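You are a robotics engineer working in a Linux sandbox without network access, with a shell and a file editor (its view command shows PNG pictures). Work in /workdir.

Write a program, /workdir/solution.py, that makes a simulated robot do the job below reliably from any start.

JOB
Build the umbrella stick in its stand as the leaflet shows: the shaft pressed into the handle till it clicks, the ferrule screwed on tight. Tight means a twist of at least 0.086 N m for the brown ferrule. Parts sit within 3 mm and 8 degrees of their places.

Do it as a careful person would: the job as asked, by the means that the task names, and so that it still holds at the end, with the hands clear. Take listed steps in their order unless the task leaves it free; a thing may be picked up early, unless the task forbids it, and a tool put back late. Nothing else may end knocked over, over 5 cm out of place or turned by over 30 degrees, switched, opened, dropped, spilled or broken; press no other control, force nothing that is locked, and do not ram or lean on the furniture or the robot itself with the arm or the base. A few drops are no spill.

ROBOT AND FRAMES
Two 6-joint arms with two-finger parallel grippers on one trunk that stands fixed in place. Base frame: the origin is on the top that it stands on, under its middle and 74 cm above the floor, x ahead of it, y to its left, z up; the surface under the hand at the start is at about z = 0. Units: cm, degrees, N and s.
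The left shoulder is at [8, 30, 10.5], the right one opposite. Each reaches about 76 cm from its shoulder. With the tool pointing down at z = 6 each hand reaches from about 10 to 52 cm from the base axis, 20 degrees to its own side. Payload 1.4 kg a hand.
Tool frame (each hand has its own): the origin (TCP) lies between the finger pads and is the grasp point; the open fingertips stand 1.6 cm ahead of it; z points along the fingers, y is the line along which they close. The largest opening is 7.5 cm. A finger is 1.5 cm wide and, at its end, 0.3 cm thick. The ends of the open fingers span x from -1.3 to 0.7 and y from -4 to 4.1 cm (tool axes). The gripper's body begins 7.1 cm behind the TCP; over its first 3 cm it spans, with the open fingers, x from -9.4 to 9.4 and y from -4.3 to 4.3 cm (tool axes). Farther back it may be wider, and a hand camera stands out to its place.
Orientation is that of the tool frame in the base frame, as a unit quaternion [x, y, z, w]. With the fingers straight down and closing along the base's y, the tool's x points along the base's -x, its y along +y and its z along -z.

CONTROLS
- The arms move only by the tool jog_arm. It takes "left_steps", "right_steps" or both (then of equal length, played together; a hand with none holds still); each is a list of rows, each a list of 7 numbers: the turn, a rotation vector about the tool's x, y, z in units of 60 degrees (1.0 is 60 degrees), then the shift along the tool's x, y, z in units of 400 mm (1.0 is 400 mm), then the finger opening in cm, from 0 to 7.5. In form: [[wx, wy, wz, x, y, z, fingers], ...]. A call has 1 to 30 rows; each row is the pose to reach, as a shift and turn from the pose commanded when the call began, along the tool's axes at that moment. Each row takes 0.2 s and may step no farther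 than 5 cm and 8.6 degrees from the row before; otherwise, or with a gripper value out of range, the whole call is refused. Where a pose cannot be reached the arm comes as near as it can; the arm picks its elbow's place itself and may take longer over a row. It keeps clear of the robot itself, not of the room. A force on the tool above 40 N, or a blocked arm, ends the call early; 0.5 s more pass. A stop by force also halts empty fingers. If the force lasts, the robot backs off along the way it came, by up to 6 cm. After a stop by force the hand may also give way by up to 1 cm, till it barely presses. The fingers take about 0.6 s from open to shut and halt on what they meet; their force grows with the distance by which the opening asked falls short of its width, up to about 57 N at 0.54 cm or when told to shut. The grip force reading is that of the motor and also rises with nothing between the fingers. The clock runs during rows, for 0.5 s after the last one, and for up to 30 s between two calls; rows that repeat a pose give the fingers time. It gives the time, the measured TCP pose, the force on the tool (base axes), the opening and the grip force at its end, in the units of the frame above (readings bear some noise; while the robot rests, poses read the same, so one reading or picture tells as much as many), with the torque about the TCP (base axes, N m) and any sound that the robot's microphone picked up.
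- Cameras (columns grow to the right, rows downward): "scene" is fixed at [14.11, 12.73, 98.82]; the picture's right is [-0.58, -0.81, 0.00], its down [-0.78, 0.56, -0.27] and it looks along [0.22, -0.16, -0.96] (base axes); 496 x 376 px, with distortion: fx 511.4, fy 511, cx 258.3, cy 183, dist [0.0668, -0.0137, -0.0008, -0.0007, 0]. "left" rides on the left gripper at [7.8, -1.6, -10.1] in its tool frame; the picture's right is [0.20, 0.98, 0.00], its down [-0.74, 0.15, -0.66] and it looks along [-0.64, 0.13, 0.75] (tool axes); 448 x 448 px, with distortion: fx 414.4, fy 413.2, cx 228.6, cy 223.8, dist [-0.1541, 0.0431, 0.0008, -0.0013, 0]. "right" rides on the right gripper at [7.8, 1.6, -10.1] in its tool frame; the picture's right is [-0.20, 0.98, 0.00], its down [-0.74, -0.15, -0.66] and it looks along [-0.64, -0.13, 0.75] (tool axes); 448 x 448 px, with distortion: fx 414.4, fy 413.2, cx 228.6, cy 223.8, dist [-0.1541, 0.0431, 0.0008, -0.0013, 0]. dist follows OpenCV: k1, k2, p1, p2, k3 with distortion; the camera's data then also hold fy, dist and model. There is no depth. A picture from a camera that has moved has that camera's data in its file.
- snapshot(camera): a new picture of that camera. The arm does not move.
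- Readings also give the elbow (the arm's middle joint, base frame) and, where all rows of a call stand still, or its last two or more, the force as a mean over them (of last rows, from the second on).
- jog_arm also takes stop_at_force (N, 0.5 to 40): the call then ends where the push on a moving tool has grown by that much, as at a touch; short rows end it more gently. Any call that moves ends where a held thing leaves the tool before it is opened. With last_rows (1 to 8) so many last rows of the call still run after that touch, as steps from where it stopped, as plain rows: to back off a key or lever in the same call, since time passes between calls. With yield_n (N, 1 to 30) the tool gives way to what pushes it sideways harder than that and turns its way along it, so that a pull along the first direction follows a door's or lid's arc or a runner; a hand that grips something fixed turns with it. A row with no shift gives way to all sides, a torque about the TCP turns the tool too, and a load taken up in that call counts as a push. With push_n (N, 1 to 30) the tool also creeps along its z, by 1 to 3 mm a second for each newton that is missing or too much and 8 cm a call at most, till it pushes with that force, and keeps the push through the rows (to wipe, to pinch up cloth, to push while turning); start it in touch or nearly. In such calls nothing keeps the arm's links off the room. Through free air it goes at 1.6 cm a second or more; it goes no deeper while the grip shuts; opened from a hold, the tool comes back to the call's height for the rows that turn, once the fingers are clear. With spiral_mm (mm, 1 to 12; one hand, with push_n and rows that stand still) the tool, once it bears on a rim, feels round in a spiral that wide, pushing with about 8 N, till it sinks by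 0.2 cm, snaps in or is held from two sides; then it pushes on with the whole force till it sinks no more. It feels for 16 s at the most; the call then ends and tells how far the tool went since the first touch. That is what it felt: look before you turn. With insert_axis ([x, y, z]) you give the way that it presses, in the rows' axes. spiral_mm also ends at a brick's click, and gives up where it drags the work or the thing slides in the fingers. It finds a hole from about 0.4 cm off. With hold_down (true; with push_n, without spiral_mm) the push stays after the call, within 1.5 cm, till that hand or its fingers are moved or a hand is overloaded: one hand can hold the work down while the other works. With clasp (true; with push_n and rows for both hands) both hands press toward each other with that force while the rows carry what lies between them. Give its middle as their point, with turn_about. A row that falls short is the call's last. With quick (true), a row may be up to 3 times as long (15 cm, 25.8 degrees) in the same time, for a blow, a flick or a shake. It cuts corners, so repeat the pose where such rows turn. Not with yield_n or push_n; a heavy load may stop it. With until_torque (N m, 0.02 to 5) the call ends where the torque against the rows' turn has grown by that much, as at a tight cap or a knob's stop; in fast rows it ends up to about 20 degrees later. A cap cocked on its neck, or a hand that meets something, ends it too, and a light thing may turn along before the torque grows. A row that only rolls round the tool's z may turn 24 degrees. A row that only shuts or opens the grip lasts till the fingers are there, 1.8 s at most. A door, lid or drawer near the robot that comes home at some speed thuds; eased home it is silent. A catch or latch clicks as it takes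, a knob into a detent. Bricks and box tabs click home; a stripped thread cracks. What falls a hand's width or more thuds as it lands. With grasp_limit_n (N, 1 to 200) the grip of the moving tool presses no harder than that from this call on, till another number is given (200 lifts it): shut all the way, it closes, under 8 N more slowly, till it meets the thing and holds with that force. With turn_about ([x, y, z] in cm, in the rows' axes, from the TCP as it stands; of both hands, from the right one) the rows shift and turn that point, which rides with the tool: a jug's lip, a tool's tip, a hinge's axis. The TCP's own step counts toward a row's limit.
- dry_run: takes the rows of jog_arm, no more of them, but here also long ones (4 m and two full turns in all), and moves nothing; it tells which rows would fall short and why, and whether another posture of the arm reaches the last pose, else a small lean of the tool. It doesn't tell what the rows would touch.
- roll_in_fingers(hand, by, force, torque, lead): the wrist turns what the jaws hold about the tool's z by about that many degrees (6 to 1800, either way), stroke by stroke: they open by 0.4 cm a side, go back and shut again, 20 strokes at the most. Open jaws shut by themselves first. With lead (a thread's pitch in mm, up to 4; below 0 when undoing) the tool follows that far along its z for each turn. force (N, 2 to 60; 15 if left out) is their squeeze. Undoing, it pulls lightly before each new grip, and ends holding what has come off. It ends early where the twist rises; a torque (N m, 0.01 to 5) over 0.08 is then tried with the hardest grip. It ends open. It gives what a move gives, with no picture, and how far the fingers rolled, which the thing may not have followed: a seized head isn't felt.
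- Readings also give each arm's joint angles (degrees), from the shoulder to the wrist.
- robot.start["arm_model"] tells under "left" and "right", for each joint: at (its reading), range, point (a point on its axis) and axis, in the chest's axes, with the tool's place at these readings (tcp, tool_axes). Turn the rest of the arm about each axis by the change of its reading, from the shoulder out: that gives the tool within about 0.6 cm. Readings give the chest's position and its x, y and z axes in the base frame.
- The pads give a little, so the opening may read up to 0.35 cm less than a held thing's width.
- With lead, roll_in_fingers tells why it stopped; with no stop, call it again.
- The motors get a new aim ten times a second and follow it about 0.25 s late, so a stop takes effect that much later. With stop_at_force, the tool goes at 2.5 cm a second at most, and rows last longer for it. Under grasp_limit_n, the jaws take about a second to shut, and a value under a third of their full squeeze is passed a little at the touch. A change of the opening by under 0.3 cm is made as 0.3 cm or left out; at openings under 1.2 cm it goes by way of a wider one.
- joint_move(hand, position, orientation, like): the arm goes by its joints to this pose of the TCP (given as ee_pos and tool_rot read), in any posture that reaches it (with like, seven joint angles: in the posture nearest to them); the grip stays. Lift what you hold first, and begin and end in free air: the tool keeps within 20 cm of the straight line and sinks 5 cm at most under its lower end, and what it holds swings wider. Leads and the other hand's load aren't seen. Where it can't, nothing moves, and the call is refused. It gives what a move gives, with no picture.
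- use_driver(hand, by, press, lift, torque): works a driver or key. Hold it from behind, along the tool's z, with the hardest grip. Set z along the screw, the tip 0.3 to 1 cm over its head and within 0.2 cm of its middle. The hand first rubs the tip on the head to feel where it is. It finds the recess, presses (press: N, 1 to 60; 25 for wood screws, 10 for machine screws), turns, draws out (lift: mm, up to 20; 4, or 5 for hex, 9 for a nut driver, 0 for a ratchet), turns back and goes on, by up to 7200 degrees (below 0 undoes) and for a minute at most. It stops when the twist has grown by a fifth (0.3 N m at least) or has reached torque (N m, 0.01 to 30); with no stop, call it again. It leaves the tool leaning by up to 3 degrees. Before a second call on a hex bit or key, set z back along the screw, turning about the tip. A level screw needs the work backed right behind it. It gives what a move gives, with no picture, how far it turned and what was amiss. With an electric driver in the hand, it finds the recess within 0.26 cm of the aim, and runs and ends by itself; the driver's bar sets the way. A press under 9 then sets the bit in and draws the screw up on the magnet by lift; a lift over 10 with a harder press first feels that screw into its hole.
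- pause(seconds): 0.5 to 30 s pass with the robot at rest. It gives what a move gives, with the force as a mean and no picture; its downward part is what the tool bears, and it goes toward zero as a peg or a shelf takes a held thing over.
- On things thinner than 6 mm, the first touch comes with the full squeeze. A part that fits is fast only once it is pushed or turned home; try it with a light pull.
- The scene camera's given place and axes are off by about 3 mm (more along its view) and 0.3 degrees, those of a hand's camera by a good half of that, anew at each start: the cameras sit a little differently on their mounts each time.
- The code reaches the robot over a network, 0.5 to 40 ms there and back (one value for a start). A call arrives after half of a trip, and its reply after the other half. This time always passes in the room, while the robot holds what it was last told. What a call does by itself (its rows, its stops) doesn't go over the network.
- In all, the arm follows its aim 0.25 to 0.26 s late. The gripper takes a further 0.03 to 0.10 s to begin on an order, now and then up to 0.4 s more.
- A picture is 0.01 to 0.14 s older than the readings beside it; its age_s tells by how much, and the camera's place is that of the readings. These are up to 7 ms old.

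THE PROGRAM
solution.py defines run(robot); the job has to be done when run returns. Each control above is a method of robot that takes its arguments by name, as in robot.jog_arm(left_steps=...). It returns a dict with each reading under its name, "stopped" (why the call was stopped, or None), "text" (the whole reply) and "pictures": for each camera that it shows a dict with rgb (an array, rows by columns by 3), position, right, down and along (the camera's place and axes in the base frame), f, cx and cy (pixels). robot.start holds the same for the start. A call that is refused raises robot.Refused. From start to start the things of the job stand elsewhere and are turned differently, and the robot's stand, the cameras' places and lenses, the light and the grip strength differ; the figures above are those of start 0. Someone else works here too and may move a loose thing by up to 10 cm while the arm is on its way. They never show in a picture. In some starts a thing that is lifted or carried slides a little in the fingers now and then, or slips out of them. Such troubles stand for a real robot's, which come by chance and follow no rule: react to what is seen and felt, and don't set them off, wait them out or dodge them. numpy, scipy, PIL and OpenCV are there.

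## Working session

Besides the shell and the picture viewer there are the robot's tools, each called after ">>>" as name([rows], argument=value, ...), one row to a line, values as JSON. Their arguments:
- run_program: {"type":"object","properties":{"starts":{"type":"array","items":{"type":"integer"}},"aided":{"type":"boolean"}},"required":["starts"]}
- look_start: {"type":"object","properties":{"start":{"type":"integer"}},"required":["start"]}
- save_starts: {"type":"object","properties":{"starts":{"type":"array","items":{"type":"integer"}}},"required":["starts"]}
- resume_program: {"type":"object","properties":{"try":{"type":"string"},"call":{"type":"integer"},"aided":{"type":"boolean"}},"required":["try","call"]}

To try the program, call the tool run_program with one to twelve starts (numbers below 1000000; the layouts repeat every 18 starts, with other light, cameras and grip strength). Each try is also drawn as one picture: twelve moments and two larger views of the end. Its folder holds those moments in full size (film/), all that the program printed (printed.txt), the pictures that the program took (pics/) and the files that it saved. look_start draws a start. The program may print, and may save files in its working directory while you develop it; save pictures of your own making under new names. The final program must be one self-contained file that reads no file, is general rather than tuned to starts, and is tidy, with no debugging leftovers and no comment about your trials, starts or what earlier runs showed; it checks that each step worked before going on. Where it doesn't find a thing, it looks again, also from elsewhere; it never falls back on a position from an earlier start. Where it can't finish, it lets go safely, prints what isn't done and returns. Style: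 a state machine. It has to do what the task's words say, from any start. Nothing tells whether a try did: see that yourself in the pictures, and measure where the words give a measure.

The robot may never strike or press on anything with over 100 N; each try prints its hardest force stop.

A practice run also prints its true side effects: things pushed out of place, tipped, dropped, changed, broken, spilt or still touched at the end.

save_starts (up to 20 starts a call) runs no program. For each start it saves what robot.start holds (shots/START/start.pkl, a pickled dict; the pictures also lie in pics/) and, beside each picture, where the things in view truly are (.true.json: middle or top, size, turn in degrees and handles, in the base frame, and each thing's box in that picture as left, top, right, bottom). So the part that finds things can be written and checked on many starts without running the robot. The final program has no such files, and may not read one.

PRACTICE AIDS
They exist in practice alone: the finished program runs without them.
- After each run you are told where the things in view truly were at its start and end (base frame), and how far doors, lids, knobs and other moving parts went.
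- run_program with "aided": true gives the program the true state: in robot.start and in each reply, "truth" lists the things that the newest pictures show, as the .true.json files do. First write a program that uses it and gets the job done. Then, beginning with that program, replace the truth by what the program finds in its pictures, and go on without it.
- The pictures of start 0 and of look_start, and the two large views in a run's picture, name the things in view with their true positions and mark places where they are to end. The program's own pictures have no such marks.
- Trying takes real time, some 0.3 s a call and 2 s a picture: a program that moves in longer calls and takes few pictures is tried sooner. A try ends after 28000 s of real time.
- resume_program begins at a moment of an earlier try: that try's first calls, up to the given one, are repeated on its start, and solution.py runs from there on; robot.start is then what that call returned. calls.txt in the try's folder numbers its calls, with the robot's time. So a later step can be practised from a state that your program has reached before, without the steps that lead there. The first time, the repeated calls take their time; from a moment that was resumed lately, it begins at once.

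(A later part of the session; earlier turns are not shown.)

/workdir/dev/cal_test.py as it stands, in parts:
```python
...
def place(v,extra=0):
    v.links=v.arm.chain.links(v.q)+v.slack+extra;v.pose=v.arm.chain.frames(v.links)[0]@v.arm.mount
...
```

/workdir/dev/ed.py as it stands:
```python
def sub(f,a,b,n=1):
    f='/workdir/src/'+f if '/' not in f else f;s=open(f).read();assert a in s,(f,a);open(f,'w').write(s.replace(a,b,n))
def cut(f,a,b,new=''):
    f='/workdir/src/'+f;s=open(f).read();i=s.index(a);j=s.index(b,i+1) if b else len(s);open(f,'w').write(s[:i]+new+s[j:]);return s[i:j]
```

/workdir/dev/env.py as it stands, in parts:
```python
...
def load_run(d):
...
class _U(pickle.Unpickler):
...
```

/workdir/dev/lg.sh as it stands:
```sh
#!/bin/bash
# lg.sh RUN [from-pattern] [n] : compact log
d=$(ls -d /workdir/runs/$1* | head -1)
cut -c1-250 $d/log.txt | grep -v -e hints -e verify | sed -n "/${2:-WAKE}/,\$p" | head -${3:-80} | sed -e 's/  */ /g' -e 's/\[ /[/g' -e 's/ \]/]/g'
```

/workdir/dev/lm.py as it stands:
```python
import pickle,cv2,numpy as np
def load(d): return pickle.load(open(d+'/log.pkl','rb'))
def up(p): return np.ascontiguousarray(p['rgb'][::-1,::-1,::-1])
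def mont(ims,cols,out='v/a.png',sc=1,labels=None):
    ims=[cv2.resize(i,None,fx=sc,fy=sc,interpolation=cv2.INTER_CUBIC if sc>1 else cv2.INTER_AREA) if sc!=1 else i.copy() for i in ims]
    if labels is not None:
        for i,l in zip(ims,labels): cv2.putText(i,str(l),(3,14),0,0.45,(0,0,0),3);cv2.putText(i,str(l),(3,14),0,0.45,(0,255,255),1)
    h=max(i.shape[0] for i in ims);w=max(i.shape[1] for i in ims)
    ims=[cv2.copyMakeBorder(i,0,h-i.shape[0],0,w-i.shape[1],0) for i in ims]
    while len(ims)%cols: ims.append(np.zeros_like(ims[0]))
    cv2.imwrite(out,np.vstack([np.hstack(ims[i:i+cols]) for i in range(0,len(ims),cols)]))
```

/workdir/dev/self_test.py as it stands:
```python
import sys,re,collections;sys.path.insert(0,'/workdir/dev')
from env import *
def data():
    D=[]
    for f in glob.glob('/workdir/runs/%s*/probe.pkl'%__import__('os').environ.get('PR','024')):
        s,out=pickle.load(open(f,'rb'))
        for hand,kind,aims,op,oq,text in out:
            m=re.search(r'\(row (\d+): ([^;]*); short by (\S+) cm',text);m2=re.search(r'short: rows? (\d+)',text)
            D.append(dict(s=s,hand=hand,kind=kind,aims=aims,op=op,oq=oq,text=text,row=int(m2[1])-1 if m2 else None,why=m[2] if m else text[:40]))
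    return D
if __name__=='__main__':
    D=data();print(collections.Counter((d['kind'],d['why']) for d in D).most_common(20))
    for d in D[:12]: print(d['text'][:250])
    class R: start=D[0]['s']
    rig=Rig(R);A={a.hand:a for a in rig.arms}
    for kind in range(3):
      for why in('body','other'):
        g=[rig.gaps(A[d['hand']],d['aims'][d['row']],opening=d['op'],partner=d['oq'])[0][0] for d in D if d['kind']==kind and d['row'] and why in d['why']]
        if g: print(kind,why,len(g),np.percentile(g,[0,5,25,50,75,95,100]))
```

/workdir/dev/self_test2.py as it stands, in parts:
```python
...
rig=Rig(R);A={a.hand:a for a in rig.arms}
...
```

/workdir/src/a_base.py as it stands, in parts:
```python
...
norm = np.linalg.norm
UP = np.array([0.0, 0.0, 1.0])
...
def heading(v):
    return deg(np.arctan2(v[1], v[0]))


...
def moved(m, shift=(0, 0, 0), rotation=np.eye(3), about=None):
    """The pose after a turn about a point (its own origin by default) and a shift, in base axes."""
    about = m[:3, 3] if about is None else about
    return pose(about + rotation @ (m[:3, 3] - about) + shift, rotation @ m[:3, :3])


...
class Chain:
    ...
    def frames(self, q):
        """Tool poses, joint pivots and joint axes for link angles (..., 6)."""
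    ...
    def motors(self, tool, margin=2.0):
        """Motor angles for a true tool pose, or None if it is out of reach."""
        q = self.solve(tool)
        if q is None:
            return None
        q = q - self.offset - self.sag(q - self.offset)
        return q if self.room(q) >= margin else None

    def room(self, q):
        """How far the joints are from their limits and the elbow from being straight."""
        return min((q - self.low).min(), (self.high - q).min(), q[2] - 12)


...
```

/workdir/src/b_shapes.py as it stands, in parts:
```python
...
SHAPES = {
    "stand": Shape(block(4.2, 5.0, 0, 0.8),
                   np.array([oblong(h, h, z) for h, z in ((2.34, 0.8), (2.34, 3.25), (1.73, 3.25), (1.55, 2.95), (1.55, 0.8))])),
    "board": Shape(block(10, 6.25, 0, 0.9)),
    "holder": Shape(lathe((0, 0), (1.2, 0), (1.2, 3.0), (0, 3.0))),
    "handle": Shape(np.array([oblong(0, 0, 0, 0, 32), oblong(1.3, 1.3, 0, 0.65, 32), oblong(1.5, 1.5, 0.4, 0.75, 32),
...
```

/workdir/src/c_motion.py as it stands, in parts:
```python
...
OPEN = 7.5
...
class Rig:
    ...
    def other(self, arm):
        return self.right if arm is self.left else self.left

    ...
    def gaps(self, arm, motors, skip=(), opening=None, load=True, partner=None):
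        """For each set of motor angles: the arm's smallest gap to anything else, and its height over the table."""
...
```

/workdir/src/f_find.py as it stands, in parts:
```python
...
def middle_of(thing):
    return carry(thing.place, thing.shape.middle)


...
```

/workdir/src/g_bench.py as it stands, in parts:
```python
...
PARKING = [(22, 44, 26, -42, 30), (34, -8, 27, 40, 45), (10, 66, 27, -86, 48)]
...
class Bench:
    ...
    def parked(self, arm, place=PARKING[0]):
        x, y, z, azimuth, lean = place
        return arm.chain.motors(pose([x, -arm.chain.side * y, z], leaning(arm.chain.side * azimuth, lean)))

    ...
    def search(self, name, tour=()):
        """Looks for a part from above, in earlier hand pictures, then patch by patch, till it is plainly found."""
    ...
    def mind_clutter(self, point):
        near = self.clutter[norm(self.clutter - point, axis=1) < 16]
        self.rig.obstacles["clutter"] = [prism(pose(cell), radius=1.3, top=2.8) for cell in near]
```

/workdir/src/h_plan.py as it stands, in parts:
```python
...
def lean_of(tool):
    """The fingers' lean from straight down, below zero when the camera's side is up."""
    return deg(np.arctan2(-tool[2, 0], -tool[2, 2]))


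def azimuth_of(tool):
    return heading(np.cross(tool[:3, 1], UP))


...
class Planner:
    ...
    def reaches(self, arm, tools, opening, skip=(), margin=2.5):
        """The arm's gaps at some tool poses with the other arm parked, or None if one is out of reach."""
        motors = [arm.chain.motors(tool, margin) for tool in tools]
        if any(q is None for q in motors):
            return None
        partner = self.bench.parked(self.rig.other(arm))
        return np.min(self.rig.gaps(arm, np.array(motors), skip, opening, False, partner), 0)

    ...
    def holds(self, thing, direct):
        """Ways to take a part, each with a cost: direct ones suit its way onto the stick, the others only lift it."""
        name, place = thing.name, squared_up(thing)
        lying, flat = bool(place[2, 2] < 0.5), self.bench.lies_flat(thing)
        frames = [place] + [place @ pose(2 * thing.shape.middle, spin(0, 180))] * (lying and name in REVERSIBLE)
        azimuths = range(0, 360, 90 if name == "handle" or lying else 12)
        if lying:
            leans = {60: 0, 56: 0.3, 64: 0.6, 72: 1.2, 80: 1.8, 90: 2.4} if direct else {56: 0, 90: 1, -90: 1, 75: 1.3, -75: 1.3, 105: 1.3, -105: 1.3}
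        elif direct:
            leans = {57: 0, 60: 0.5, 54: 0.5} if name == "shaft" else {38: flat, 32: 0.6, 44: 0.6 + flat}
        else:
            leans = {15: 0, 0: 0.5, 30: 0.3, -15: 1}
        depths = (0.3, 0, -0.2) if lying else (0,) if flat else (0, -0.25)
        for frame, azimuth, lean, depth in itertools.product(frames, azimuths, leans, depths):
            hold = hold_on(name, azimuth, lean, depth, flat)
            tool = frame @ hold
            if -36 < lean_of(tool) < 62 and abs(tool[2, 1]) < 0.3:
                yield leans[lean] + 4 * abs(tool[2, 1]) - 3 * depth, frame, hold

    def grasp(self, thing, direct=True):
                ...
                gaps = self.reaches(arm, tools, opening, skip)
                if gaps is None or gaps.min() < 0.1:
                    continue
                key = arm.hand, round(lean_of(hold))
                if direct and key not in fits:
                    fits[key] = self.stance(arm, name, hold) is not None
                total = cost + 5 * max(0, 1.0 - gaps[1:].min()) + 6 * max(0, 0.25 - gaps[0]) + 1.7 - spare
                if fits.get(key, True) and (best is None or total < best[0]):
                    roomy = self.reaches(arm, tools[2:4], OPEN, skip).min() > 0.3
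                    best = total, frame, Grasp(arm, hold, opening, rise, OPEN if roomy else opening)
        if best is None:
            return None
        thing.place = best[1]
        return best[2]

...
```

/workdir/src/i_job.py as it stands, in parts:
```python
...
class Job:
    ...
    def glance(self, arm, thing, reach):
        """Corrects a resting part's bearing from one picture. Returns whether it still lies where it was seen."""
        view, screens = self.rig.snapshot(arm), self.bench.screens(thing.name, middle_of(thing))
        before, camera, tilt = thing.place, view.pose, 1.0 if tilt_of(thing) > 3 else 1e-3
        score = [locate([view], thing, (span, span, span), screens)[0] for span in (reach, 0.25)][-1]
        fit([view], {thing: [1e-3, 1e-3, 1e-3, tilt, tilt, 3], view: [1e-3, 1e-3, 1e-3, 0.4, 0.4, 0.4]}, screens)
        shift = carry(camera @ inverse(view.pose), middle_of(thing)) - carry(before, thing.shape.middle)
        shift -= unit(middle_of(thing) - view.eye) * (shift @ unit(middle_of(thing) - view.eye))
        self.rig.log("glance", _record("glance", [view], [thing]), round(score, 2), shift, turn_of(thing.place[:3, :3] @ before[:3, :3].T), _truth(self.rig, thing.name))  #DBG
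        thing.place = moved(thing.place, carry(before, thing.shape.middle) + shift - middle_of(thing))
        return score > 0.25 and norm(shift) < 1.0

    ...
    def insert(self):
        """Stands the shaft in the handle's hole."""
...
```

```bash
cd /workdir; ls runs/027_start317 | head -40; cat > /tmp/t1.py <<'E'
import sys;sys.path.insert(0,'/workdir/dev')
from move_test import *
from env import _U
f=sorted(glob.glob('/workdir/runs/027_start317/ck_*PICK_handle*'))[1]
job=_U(open(f,'rb')).load()[0];rig=job.rig;b=job.bench;P=job.planner
for t in b.things.values(): t.shape=SHAPES[t.name]
t=b.things['handle'];print(t.place[:3,3],heading(t.place[:3,0]))
b.mind_clutter(middle_of(t))
for direct in (True,False):
  for cost,frame,hold in P.holds(t,direct):
    for arm in rig.arms:
        tool=frame@hold;q=arm.chain.motors(tool,-30)
        if q is None or arm.chain.room(q)<-8 or hold[2,3]>2 and 0: continue
        rise=4.5*UP-2*tool[:3,2]
        tools=[moved(tool, rise * share) for share in (0, 0.18, 0.55, 1)] + [moved(tool, 5 * UP)]
        Q=[arm.chain.motors(x,-30) for x in tools]
        if any(x is None for x in Q): continue
        g=rig.gaps(arm,np.array(Q),['handle'],4.0,False,b.parked(rig.other(arm)))[0]
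        g2=rig.gaps(arm,np.array(Q),['handle'],4.0,False,b.parked(rig.other(arm),PARKING[2]))[0]
        print(direct,arm.hand,'lean %.0f az %.0f'%(lean_of(tool),azimuth_of(tool)),q.round(0),'room %.0f'%min(arm.chain.room(x) for x in Q),g.round(1),g2.min().round(1))
print(rig.left.chain.low,rig.left.chain.high)
E
OMP_NUM_THREADS=1 python /tmp/t1.py | head -60
```

```text
calls.txt
ck_0008_SURVEY_None.pkl
ck_0072_NEXT_None.pkl
ck_0072_PICK_handle.pkl
ck_0078_RECOVER_handle.pkl
ck_0081_FIND_handle.pkl
ck_0089_PICK_handle.pkl
ck_0097_RECOVER_handle.pkl
ck_0098_FIND_handle.pkl
ck_0107_PICK_handle.pkl
ck_0107_RECOVER_handle.pkl
ck_0108_FIND_handle.pkl
ck_0117_PICK_handle.pkl
ck_0117_RECOVER_handle.pkl
ck_0118_FIND_handle.pkl
ck_0128_PICK_handle.pkl
ck_0128_RECOVER_handle.pkl
ck_0129_FIND_handle.pkl
ck_0138_PICK_handle.pkl
ck_0138_RECOVER_handle.pkl
ck_0139_FIND_handle.pkl
ck_0149_PICK_handle.pkl
ck_0149_RECOVER_handle.pkl
ck_0150_FIND_handle.pkl
ck_0160_FINISH_handle.pkl
ck_0160_PICK_handle.pkl
film
film.png
log.txt
pics
printed.txt
solution.py
spool.bin
views.pkl
[16.33 32.31 -0.13] 57.574600200541035
True left lean 38 az 58 [ 29. -48. 152.  78. 127.  87.] room -7 [-3.2 -3.  -2.2 -0.9 -0.9] -3.2
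True left lean 38 az 58 [ 30. -48. 152.  79. 127.  89.] room -8 [-3.2 -3.  -2.2 -0.8 -0.9] -3.2
True left lean 32 az 58 [ 16. -50. 151.  73. 120.  72.] room -1 [-2.7 -2.4 -1.6 -0.4 -0.4] -2.7
True left lean 32 az 58 [ 17. -50. 151.  74. 120.  73.] room -2 [-2.7 -2.3 -1.6 -0.4 -0.3] -2.7
True left lean 44 az 58 [ 42. -43. 153.  83. 132. 105.] room -13 [-3.5 -3.5 -2.7 -1.3 -1.4] -3.5
True left lean 44 az 58 [ 43. -42. 153.  84. 132. 106.] room -14 [-3.6 -3.4 -2.7 -1.3 -1.4] -3.6
True left lean 38 az -32 [-56. -48. 152.  78.  52. -87.] room -7 [-3.2 -3.  -2.2 -0.8 -0.9] -3.2
True left lean 38 az -32 [-57. -48. 152.  79.  52. -88.] room -8 [-3.2 -2.9 -2.2 -0.8 -0.9] -3.2
True left lean 32 az -32 [-43. -50. 151.  73.  59. -71.] room -1 [-2.7 -2.4 -1.6 -0.4 -0.4] -2.7
True left lean 32 az -32 [-44. -50. 151.  74.  59. -72.] room -2 [-2.7 -2.3 -1.6 -0.3 -0.3] -2.7
True left lean 44 az -32 [ -69.  -43.  153.   83.   47. -104.] room -13 [-3.5 -3.4 -2.7 -1.3 -1.4] -3.5
True left lean 44 az -32 [ -70.  -42.  153.   84.   47. -106.] room -14 [-3.6 -3.4 -2.7 -1.3 -1.4] -3.6
False left lean 15 az 58 [-13. -42. 147.  68. 100.  45.] room 6 [-0.7 -0.5  0.2  0.9  0.8] -0.7
False left lean 15 az 58 [-13. -42. 147.  68. 100.  45.] room 5 [-0.6 -0.5  0.2  0.9  0.9] -0.6
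False left lean 0 az 58 [-27. -27. 143.  68.  90.  32.] room 4 [1.1 1.3 1.5 1.9 1.7] 1.1
False left lean 0 az 58 [-27. -27. 142.  69.  90.  32.] room 4 [1.1 1.3 1.6 1.9 1.7] 1.1
False left lean 30 az 58 [ 12. -50. 151.  72. 117.  68.] room 1 [-2.5 -2.2 -1.4 -0.2 -0.2] -2.5
False left lean 30 az 58 [ 12. -50. 151.  73. 117.  69.] room -0 [-2.5 -2.1 -1.4 -0.2 -0.2] -2.5
False left lean -15 az 58 [-34. -11. 137.  71.  84.  24.] room 1 [2.3 2.6 2.6 2.4 2.2] 2.2
False left lean -15 az 58 [-34. -11. 136.  72.  84.  24.] room 0 [2.4 2.7 2.6 2.5 2.2] 2.2
False left lean 0 az 148 [-38. -46. 149.  80.  90. 111.] room -5 [-4.  -3.7 -2.3 -0.7 -1.6] -4.0
False left lean 0 az 148 [-38. -46. 149.  81.  90. 111.] room -6 [-4.  -3.6 -2.2 -0.5 -1.5] -4.0
False left lean -15 az 148 [-71. -46. 153.  79.  75.  78.] room -5 [-3.7 -4.  -3.5 -2.  -2.6] -4.0
False left lean -15 az 148 [-71. -46. 153.  79.  75.  77.] room -6 [-3.8 -4.  -3.3 -1.8 -2.5] -4.0
False left lean -0 az -122 [  11.  -46.  149.   80.   89. -110.] room -5 [-4.  -3.7 -2.3 -0.7 -1.6] -4.0
False left lean -0 az -122 [  11.  -46.  149.   81.   89. -110.] room -6 [-3.9 -3.6 -2.2 -0.5 -1.5] -3.9
False left lean -15 az -122 [ 44. -46. 153.  79. 103. -77.] room -5 [-3.7 -4.  -3.5 -2.  -2.6] -4.0
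False left lean -15 az -122 [ 44. -46. 153.  79. 103. -77.] room -6 [-3.8 -4.  -3.3 -1.9 -2.5] -4.0
False left lean 15 az -32 [-14. -42. 147.  68.  79. -44.] room 6 [-0.7 -0.5  0.2  0.9  0.8] -0.7
False left lean 15 az -32 [-14. -42. 147.  68.  79. -44.] room 5 [-0.6 -0.5  0.2  1.   0.9] -0.6
False left lean -0 az -32 [ -0. -27. 143.  68.  89. -31.] room 4 [-0.7 -0.6  0.2  1.5  0.9] -0.7
False left lean -0 az -32 [ -0. -27. 142.  69.  89. -31.] room 4 [-0.7 -0.6  0.3  1.5  1.1] -0.7
False left lean 30 az -32 [-39. -50. 151.  72.  62. -67.] room 1 [-2.5 -2.1 -1.4 -0.2 -0.2] -2.5
False left lean 30 az -32 [-39. -50. 151.  73.  61. -68.] room 0 [-2.5 -2.1 -1.4 -0.2 -0.2] -2.5
False left lean -15 az -32 [  7. -11. 137.  71.  95. -23.] room 1 [-1.1 -0.7  0.6  0.7  0.5] -1.1
False left lean -15 az -32 [  7. -11. 136.  72.  95. -23.] room 0 [-1.  -0.6  0.6  0.7  0.5] -1.0
[-148.  -88.    2.  -88.    2. -118.] [173. 118. 175.  88. 178. 118.]
```

```bash
cd /workdir; ls runs/027_start317/film | head -20; ls runs/027_start317/*.png
```

```text
00_0s.png
01_16s.png
02_29s.png
03_55s.png
04_86s.png
05_123s.png
06_167s.png
07_205s.png
08_254s.png
09_304s.png
10_349s.png
11_413s.png
runs/027_start317/film.png
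```

```bash
cd /workdir; sed -n 88,99p runs/027_start317/calls.txt | cut -c1-260; cat > /tmp/t2.py <<'E'
import sys;sys.path.insert(0,'/workdir/dev')
from move_test import *
from env import _U
s,V,X=load_run('027_start317')
for c,st in X['states']:
    if 88<=c<=99: print(c,st['left'][0].round(1),st['left'][3],st['right'][0].round(1), X['aims'].get(c,[0,np.zeros(1)])[1].round(1))
f=sorted(glob.glob('/workdir/runs/027_start317/ck_*PICK_handle*'))[2]
job=_U(open(f,'rb')).load()[0];rig=job.rig
print(np.array(rig.left.refused).round(1))
a=rig.left
for q in a.refused:
    tool,p,_=a.nominal.frames(q);print(tool[:3,3],p[1:5].round(1).tolist())
E
OMP_NUM_THREADS=1 python /tmp/t2.py | head -60; cat dev/self_test2.py
```

```text
88 204.9 s jog_arm
89 204.9 s snapshot
90 212.2 s jog_arm
91 213.3 s jog_arm
92 215.9 s jog_arm
93 216.6 s joint_move
94 217.5 s jog_arm
95 218.2 s joint_move
96 219.2 s jog_arm
97 219.9 s joint_move
98 221.0 s jog_arm
99 223.8 s jog_arm
88 [-40.8 -20.9  91.8  82.6  90.5   1.8] 7.49 [ 78.   25.5  83.9  36.3  80.7 -12.1] [ 78.3  24.3  83.9  35.8  81.1 -11.5]
90 [-40.8 -20.9  91.8  82.6  90.5   1.8] 7.49 [-38.5 -22.   92.2  80.6  90.9   0.2] [-39.1 -22.7  92.5  81.3  91.3   0.5]
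91 [-41.  -20.9  91.8  82.6  90.6   1.8] 7.49 [-38.5 -22.   92.2  80.7  90.9   0.2] [-40.9 -21.   91.7  82.5  90.5   1.8]
92 [-27.6 -27.8 126.6  83.6  88.7  30.9] 7.49 [-38.5 -22.   92.2  80.7  90.9   0.2] [-26.5 -28.8 128.9  84.2  89.   32.9]
93 [-27.7 -27.8 126.6  83.6  88.7  30.9] 7.49 [-38.5 -22.   92.2  80.7  90.9   0.2] [0.]
94 [-27.6 -27.8 127.   83.6  89.   31.3] 7.49 [-38.5 -22.   92.2  80.7  90.9   0.2] [-26.5 -28.8 128.9  83.4  90.4  32.9]
95 [-27.7 -27.8 127.   83.6  89.   31.4] 7.49 [-38.5 -22.   92.2  80.7  90.9   0.2] [0.]
96 [-27.6 -27.8 127.   83.6  89.2  31.8] 7.49 [-38.5 -22.   92.2  80.7  90.9   0.2] [-26.5 -28.8 128.9  83.4  90.4  32.9]
97 [-27.6 -27.8 127.   83.6  89.1  31.8] 7.49 [-38.5 -22.   92.2  80.7  90.9   0.2] [0.]
98 [-27.7 -27.8 127.   83.6  89.1  31.8] 4.39 [-38.5 -22.1  92.3  80.7  90.9   0.2] [-27.6 -27.9 127.   83.5  89.1  31.8]
99 [-40.8 -20.7  91.6  82.7  91.2   1.8] 4.39 [-38.5 -22.1  92.3  80.7  90.9   0.2] [-41.1 -20.7  91.3  81.8  91.6   1.2]
[[-26.5 -28.8 128.9  84.2  89.   32.9]
 [-26.7 -28.  128.5  83.4  90.2  32.6]
 [-26.7 -28.  128.6  83.4  90.2  32.7]]
[15.25 31.6  11.62] [[7.8, 30.9, 10.5], [-3.6, 25.2, 33.6], [19.0, 36.5, 35.3], [18.5, 36.2, 27.9]]
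[15.48 32.17 11.53] [[7.8, 30.9, 10.5], [-3.3, 25.3, 33.8], [19.2, 36.7, 35.2], [18.8, 36.4, 27.9]]
[15.44 32.17 11.5 ] [[7.8, 30.9, 10.5], [-3.3, 25.3, 33.8], [19.2, 36.7, 35.2], [18.8, 36.4, 27.8]]
import os
exec(open('/workdir/dev/self_test.py').read().split("if __name__")[0])
os.environ['PR']='024';D=data()
for d in D: d['op']=7.5
os.environ['PR']='025';D+=data()
class R: start=D[0]['s']
rig=Rig(R);A={a.hand:a for a in rig.arms}
for kind in range(3):
  for why in('body','other'):
    g=[rig.gaps(A[d['hand']],d['aims'][d['row']]*.25+.75*d['aims'][d['row']-1],opening=d['op'],partner=d['oq'])[0][0] for d in D if d['kind']==kind and d['row'] and d['row']>12 and why in d['why']]
    if g: print(kind,why,len(g),np.percentile(g,[0,5,25,50,75,95,99,100]))
  g=[rig.gaps(A[d['hand']],d['aims'][-1],opening=d['op'],partner=d['oq'])[0][0] for d in D if d['kind']==kind and 'every' in d['why']]
  print(kind,'free',len(g),np.percentile(g,[0,5,25,50,75,95,100]))
```

```bash
cd /workdir; for d in runs/01[678]* runs/02[2367]*; do t=$(grep -h "TROUBLE" $d/log.txt 2>/dev/null | sed -e 's/^\[[^]]*\] TROUBLE //' | cut -c1-42 | sort | uniq -c | tr '\n' ';' | sed 's/  */ /g'); [ -n "$t" ] && echo "$(basename $d): $t"; done | cut -c1-220 | head -60; ls -d runs/01[678]* runs/02[2367]* | wc -l
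```

```text
016_start14:  2 a straight move is out of reach ; 1 it is not on the stand ; 2 it sits in the fingers so that it cannot b; 5 there is no room to put it down ;
016_start5:  1 a move ended early: out of reach ; 1 a straight move is out of reach ; 1 it is no longer where it was ;
017_start25:  2 a move ended early: out of reach ; 2 a straight move is out of reach ; 2 it is not to be seen on the stand ; 1 it sits in the fingers so that it cannot b; 3 no hand can get at it ;
018_start56:  1 it is no longer where it was ;
018_start66:  2 the shaft is not to be seen ;
018_start70:  1 it is no longer where it was ; 1 the board is not to be seen ;
022_start101:  1 a move ended early: out of reach ; 6 there is no free way for the arm ;
022_start228:  2 there is no free way for the arm ;
022_start79:  1 a move ended early: stopped in row 5 (left; 1 it is no longer where it was ; 1 it slipped out of the fingers ;
022_start83:  2 a move ended early: out of reach ; 5 no hand can get at it ; 1 the hands' cameras do not agree with the p; 5 there is no free way for the arm ;
022_start95:  1 it is no longer where it was ; 5 it is not to be seen ; 1 no hand can get at it ;
026_start300:  1 it is no longer where it was ;
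026_start305:  1 a move ended early: stopped in row 21 (rig; 1 it is not to be seen ; 1 it is not to be seen on the stand ; 1 no hand can get at it ; 3 the fingers did not close on it ;
027_start309:  1 it is no longer where it was ;
027_start311:  2 it is no longer where it was ;
027_start314:  1 it is no longer where it was ;
027_start316:  1 it is no longer where it was ;
027_start317:  1 it is no longer where it was ; 6 no hand can get at it ; 1 there is no free way for the arm ;
55
```

```bash
cd /workdir; bash dev/lg.sh 027_start311 "== PICK ferrule" 40 | cut -c1-200 | head -50
```

```text
[616 905s] == PICK ferrule
[616 905s] grasp left True 7.5 lean 38 world 38 az -58 open 3.3 [41.9 -20.02 0.05]
[621 917s] glance 109 0.28 [0.17 0.07 0.11] [-0. -0. 0.27] <43.4 -19.6 1.9 t0 y-27>
[624 920s] glance 110 0.22 [-0.04 0.01 -0.07] [-0. -0. -1.31] <43.4 -19.6 1.9 t0 y-27>
[624 920s] TROUBLE it is no longer where it was 
[624 920s] == RECOVER ferrule
[627 926s] == FIND ferrule
[630 936s] fixture board 1 0.96 [34. -10.75 0.] 0 1
[630 936s] fixture board 2 0.96 [28.72 18.59 0.] 177 1
[634 944s] == PICK ferrule
[634 944s] grasp right True 7.5 lean 38 world 38 az -0 open 3.3 [41.75 -20.02 0.1]
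[638 952s] glance 111 0.34 [0.01 -0.14 0.05] [-0. -0. 0.07] <43.4 -19.6 1.9 t0 y-27>
[641 955s] glance 112 0.22 [-0.01 0.13 -0.05] [-0. -0. 0.18] <43.4 -19.6 1.9 t0 y-27>
[641 955s] TROUBLE it is no longer where it was 
[641 955s] == RECOVER ferrule
[643 960s] == FIND ferrule
[646 965s] fixture board 1 0.96 [34. -10.75 0.] 0 1
[646 965s] fixture board 2 0.96 [28.72 18.59 0.] 177 1
[650 974s] == PICK ferrule
[650 974s] grasp right True 7.5 lean 38 world 38 az 2 open 3.3 [41.8 -19.99 0.07]
[654 982s] glance 113 0.31 [0.02 0.01 0.04] [-0. -0. 0.57] <43.4 -19.6 1.9 t0 y-27>
[657 985s] glance 114 0.27 [-0.02 -0.05 -0.03] [0. 0. -0.35] <43.4 -19.6 1.9 t0 y-27>
[660 990s] gripped 1.52 14.9
[662 994s] lifted 115 1.52 0.2 <43.4 -19.6 6.7 t0 y-27>
[662 994s] == THREAD ferrule
[666 1003s] measure 116 [0.61 0.7 0.67] held [-0.12 -0.05 0.08] 0.1 target [-0.01 0.23 -0.08] [0.2 -0.2] rel [0.05 -0.18 23.62] tilt 0.3 <35.1 4.3 25.5 t0 y21>
[669 1006s] measure 117 [0.87 0.79 0.73] held [-0. 0.01 -0.] -0.3 target [0.02 -0.06 0.06] [-0. -0.] rel [0.07 -0.08 21.54] tilt 0.6 <35.1 4.4 23.4 t1 y21>
[669 1006s] settle 0 1.8
[677 1014s] settle 8 2.1
[679 1014s] measure 118 [0.87 0.79 0.73] held [0. -0. -0.] -0.1 target [0.1 -0.04 -0.07] [-0.1 0.2] rel [-0.19 -0.1 21.63] tilt 0.7 <34.9 4.4 23.5 t1 y21>
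[679 1014s] settle 0 2.0
[682 1015s] measure 119 [0.86 0.78 0.72] held [0. -0. -0.] 0.1 target [-0.02 -0. -0.01] [-0.1 0.1] rel [-0.04 -0.03 21.7] tilt 0.3 <35.0 4.5 23.6 t0 y22>
[683 1017s] sank 1.22 dq [-0.04 1.61 0.18 -0.14 -0.09 -0.01] [-2.4 -2.2 -1.1]
[685 1017s] measure 120 [0.81 0.75 0.7] held [-0.01 0. -0.] -0.5 target [0.16 0.18 0.07] [0.2 0.8] rel [0.01 0.02 20.42] tilt 0.7 <35.2 4.8 22.3 t1 y22>
[685 1017s] enter 0 depth 0.91 beside 0.02
[686 1018s] == SCREW ferrule
[692 1036s] stroke 8 [0.13] 0.129 11.0 <35.5 4.3 22.3 t2 y-69> <35.3 4.4 12.6 t2 y-121>
[697 1050s] stroke 8 [0.11] 0.107 9.5 <35.4 4.3 22.3 t1 y-158> <35.2 4.4 12.6 t1 y-121>
[702 1064s] stroke 8 [0.07] 0.069 10.8 <35.6 4.4 22.2 t2 y112> <35.3 4.4 12.6 t2 y-120>
[707 1078s] stroke 8 [0.15] 0.147 10.1 <35.5 4.3 22.2 t2 y23> <35.3 4.4 12.6 t2 y-120>
```

```bash
cd /workdir; cat > dev/glance_stats.py <<'E'
import glob,re,collections,numpy as np,sys
S=collections.defaultdict(list);A=[]
for d in sorted(sum([glob.glob(f'/workdir/runs/{p}*') for p in sys.argv[1:]],[])):
    name=None
    for l in open(d+'/log.txt'):
        m=re.search(r'== PICK (\w+)',l)
        if m: name=m[1];k=0
        m=re.search(r'grasp .* \[\s*(\S+)\s+(\S+)\s+(\S+?)\s*\]',l)
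        if m: p=np.array(m.groups(),float)
        m=re.search(r'glance \d+ (\S+) \[\s*(\S+)\s+(\S+)\s+(\S+?)\s*\].*?(<(\S+) (\S+) .*>)?$',l)
        if m:
            sc=float(m[1]);sh=np.linalg.norm(np.array(m.groups()[1:4],float))
            t=re.search(r'<(\S+) (\S+) ',l);far=np.hypot(float(t[1])-p[0],float(t[2])-p[1]) if t else None
            if far is None and sc<.3 or far is not None and far>4: A.append((d[-12:],name,k,sc,round(sh,2),far and round(far,1)))
            else: S[name].append((sc,sh))
            k+=1
for n,v in S.items(): v=np.array(v);print(n,len(v),np.percentile(v[:,0],[0,2,10,50]).round(2),np.percentile(v[:,1],[50,98,100]).round(2))
for a in A: print(*a)
E
python dev/glance_stats.py 017 018 022 026 027 | head -50
```

```text
handle 106 [0.43 0.46 0.5  0.67] [0.1  0.41 0.49]
shaft 92 [0.35 0.41 0.47 0.54] [0.19 0.65 0.76]
cup 90 [0.51 0.56 0.69 0.84] [0.06 0.27 0.37]
spring 90 [0.51 0.53 0.63 0.72] [0.15 0.74 0.95]
runner 90 [0.32 0.39 0.54 0.66] [0.09 0.55 0.6 ]
sleeve 88 [0.27 0.38 0.59 0.79] [0.06 0.35 0.49]
notch 92 [0.39 0.45 0.49 0.62] [0.07 0.38 0.44]
washer 89 [0.17 0.56 0.66 0.77] [0.07 0.32 1.06]
rosette 88 [0.52 0.65 0.68 0.76] [0.07 0.29 0.54]
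cap 88 [0.4  0.41 0.42 0.44] [0.07 0.33 0.42]
ferrule 92 [0.22 0.25 0.34 0.47] [0.06 0.41 0.63]
/018_start56 runner 1 0.01 0.47 5.2
/018_start70 rosette 0 0.0 0.68 12.5
/022_start79 runner 1 0.03 0.84 7.7
/022_start79 runner 0 0.54 0.35 4.5
/022_start79 runner 1 0.51 0.08 4.5
/022_start95 cup 0 0.0 0.45 7.5
026_start305 spring 0 0.37 0.32 5.7
026_start305 spring 1 0.26 0.07 5.7
026_start305 spring 0 0.35 0.88 5.7
026_start305 spring 1 0.37 0.08 5.7
026_start305 spring 0 0.45 0.21 4.9
026_start305 spring 1 0.41 0.09 4.9
027_start309 sleeve 0 0.03 0.75 5.3
027_start314 notch 0 0.04 1.49 9.7
027_start316 cup 0 0.0 0.98 8.9
027_start317 handle 0 0.0 1.06 7.2
```

```bash
cd /workdir; cat > /tmp/e.py <<'E'
import sys;sys.path.insert(0,'/workdir/dev')
from ed import *
sub('i_job.py','return score > 0.25 and norm(shift) < 1.0','return score > 0.14 and norm(shift) < 1.2')
sub('h_plan.py','roomy = self.reaches(arm, tools[2:4], OPEN, skip).min() > 0.3','roomy = self.reaches(arm, tools[2:4], OPEN, skip).min() > 1.2')
sub('h_plan.py','leans = {15: 0, 0: 0.5, 30: 0.3, -15: 1}','leans = {15: 0, 30: 0.3, 0: 0.5, -8: 0.8, -15: 1, -28: 1.5, 45: 1.5, 58: 2}')
E
python /tmp/e.py; time OMP_NUM_THREADS=1 python dev/move_test.py 2>&1 | cut -c1-200 | head -30
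```

```text
017_start18 0 {'D': 27, 'i': 3} []
018_start55 1 {'D': 28, 'i': 2} []
018_start56 2 {'D': 29, 'i': 1} []
018_start57 3 {'D': 26, 'i': 2, 'N': 2} ['sleeve~(47,6)1.0', 'cap(14,-26)1.2']
017_start22 4 {'D': 28, 'i': 2} []
022_start95 5 {'D': 28, 'i': 2} []
018_start60 6 {'D': 27, 'N': 1, 'i': 2} ['handle~(45,6)0.8']
022_start79 7 {'D': 30} []
017_start26 8 {'i': 1, 'D': 29} []
018_start63 9 {'D': 29, 'N': 1} ['runner~(50,8)3.4']
018_start64 10 {'D': 30} []
022_start83 11 {'N': 1, 'D': 27, 'i': 2} ['handle(14,29)1.7']
022_start66 12 {'D': 27, 'N': 2, 'i': 1} ['handle~(48,10)0.9', 'runner~(28,0)0.5']
022_start85 13 {'D': 27, 'i': 3} []
022_start140 14 {'D': 28, 'i': 1, 'N': 1} ['sleeve~(47,-1)5.8']
018_start69 15 {'D': 30} []
022_start70 16 {'i': 4, 'D': 25, 'N': 1} ['sleeve(13,-30)1.2']
018_start71 17 {'D': 30} []
real	0m34.531s
user	1m3.675s
sys	0m3.780s
```

```bash
cd /workdir; python dev/build.py
```

```text
(no output)
```

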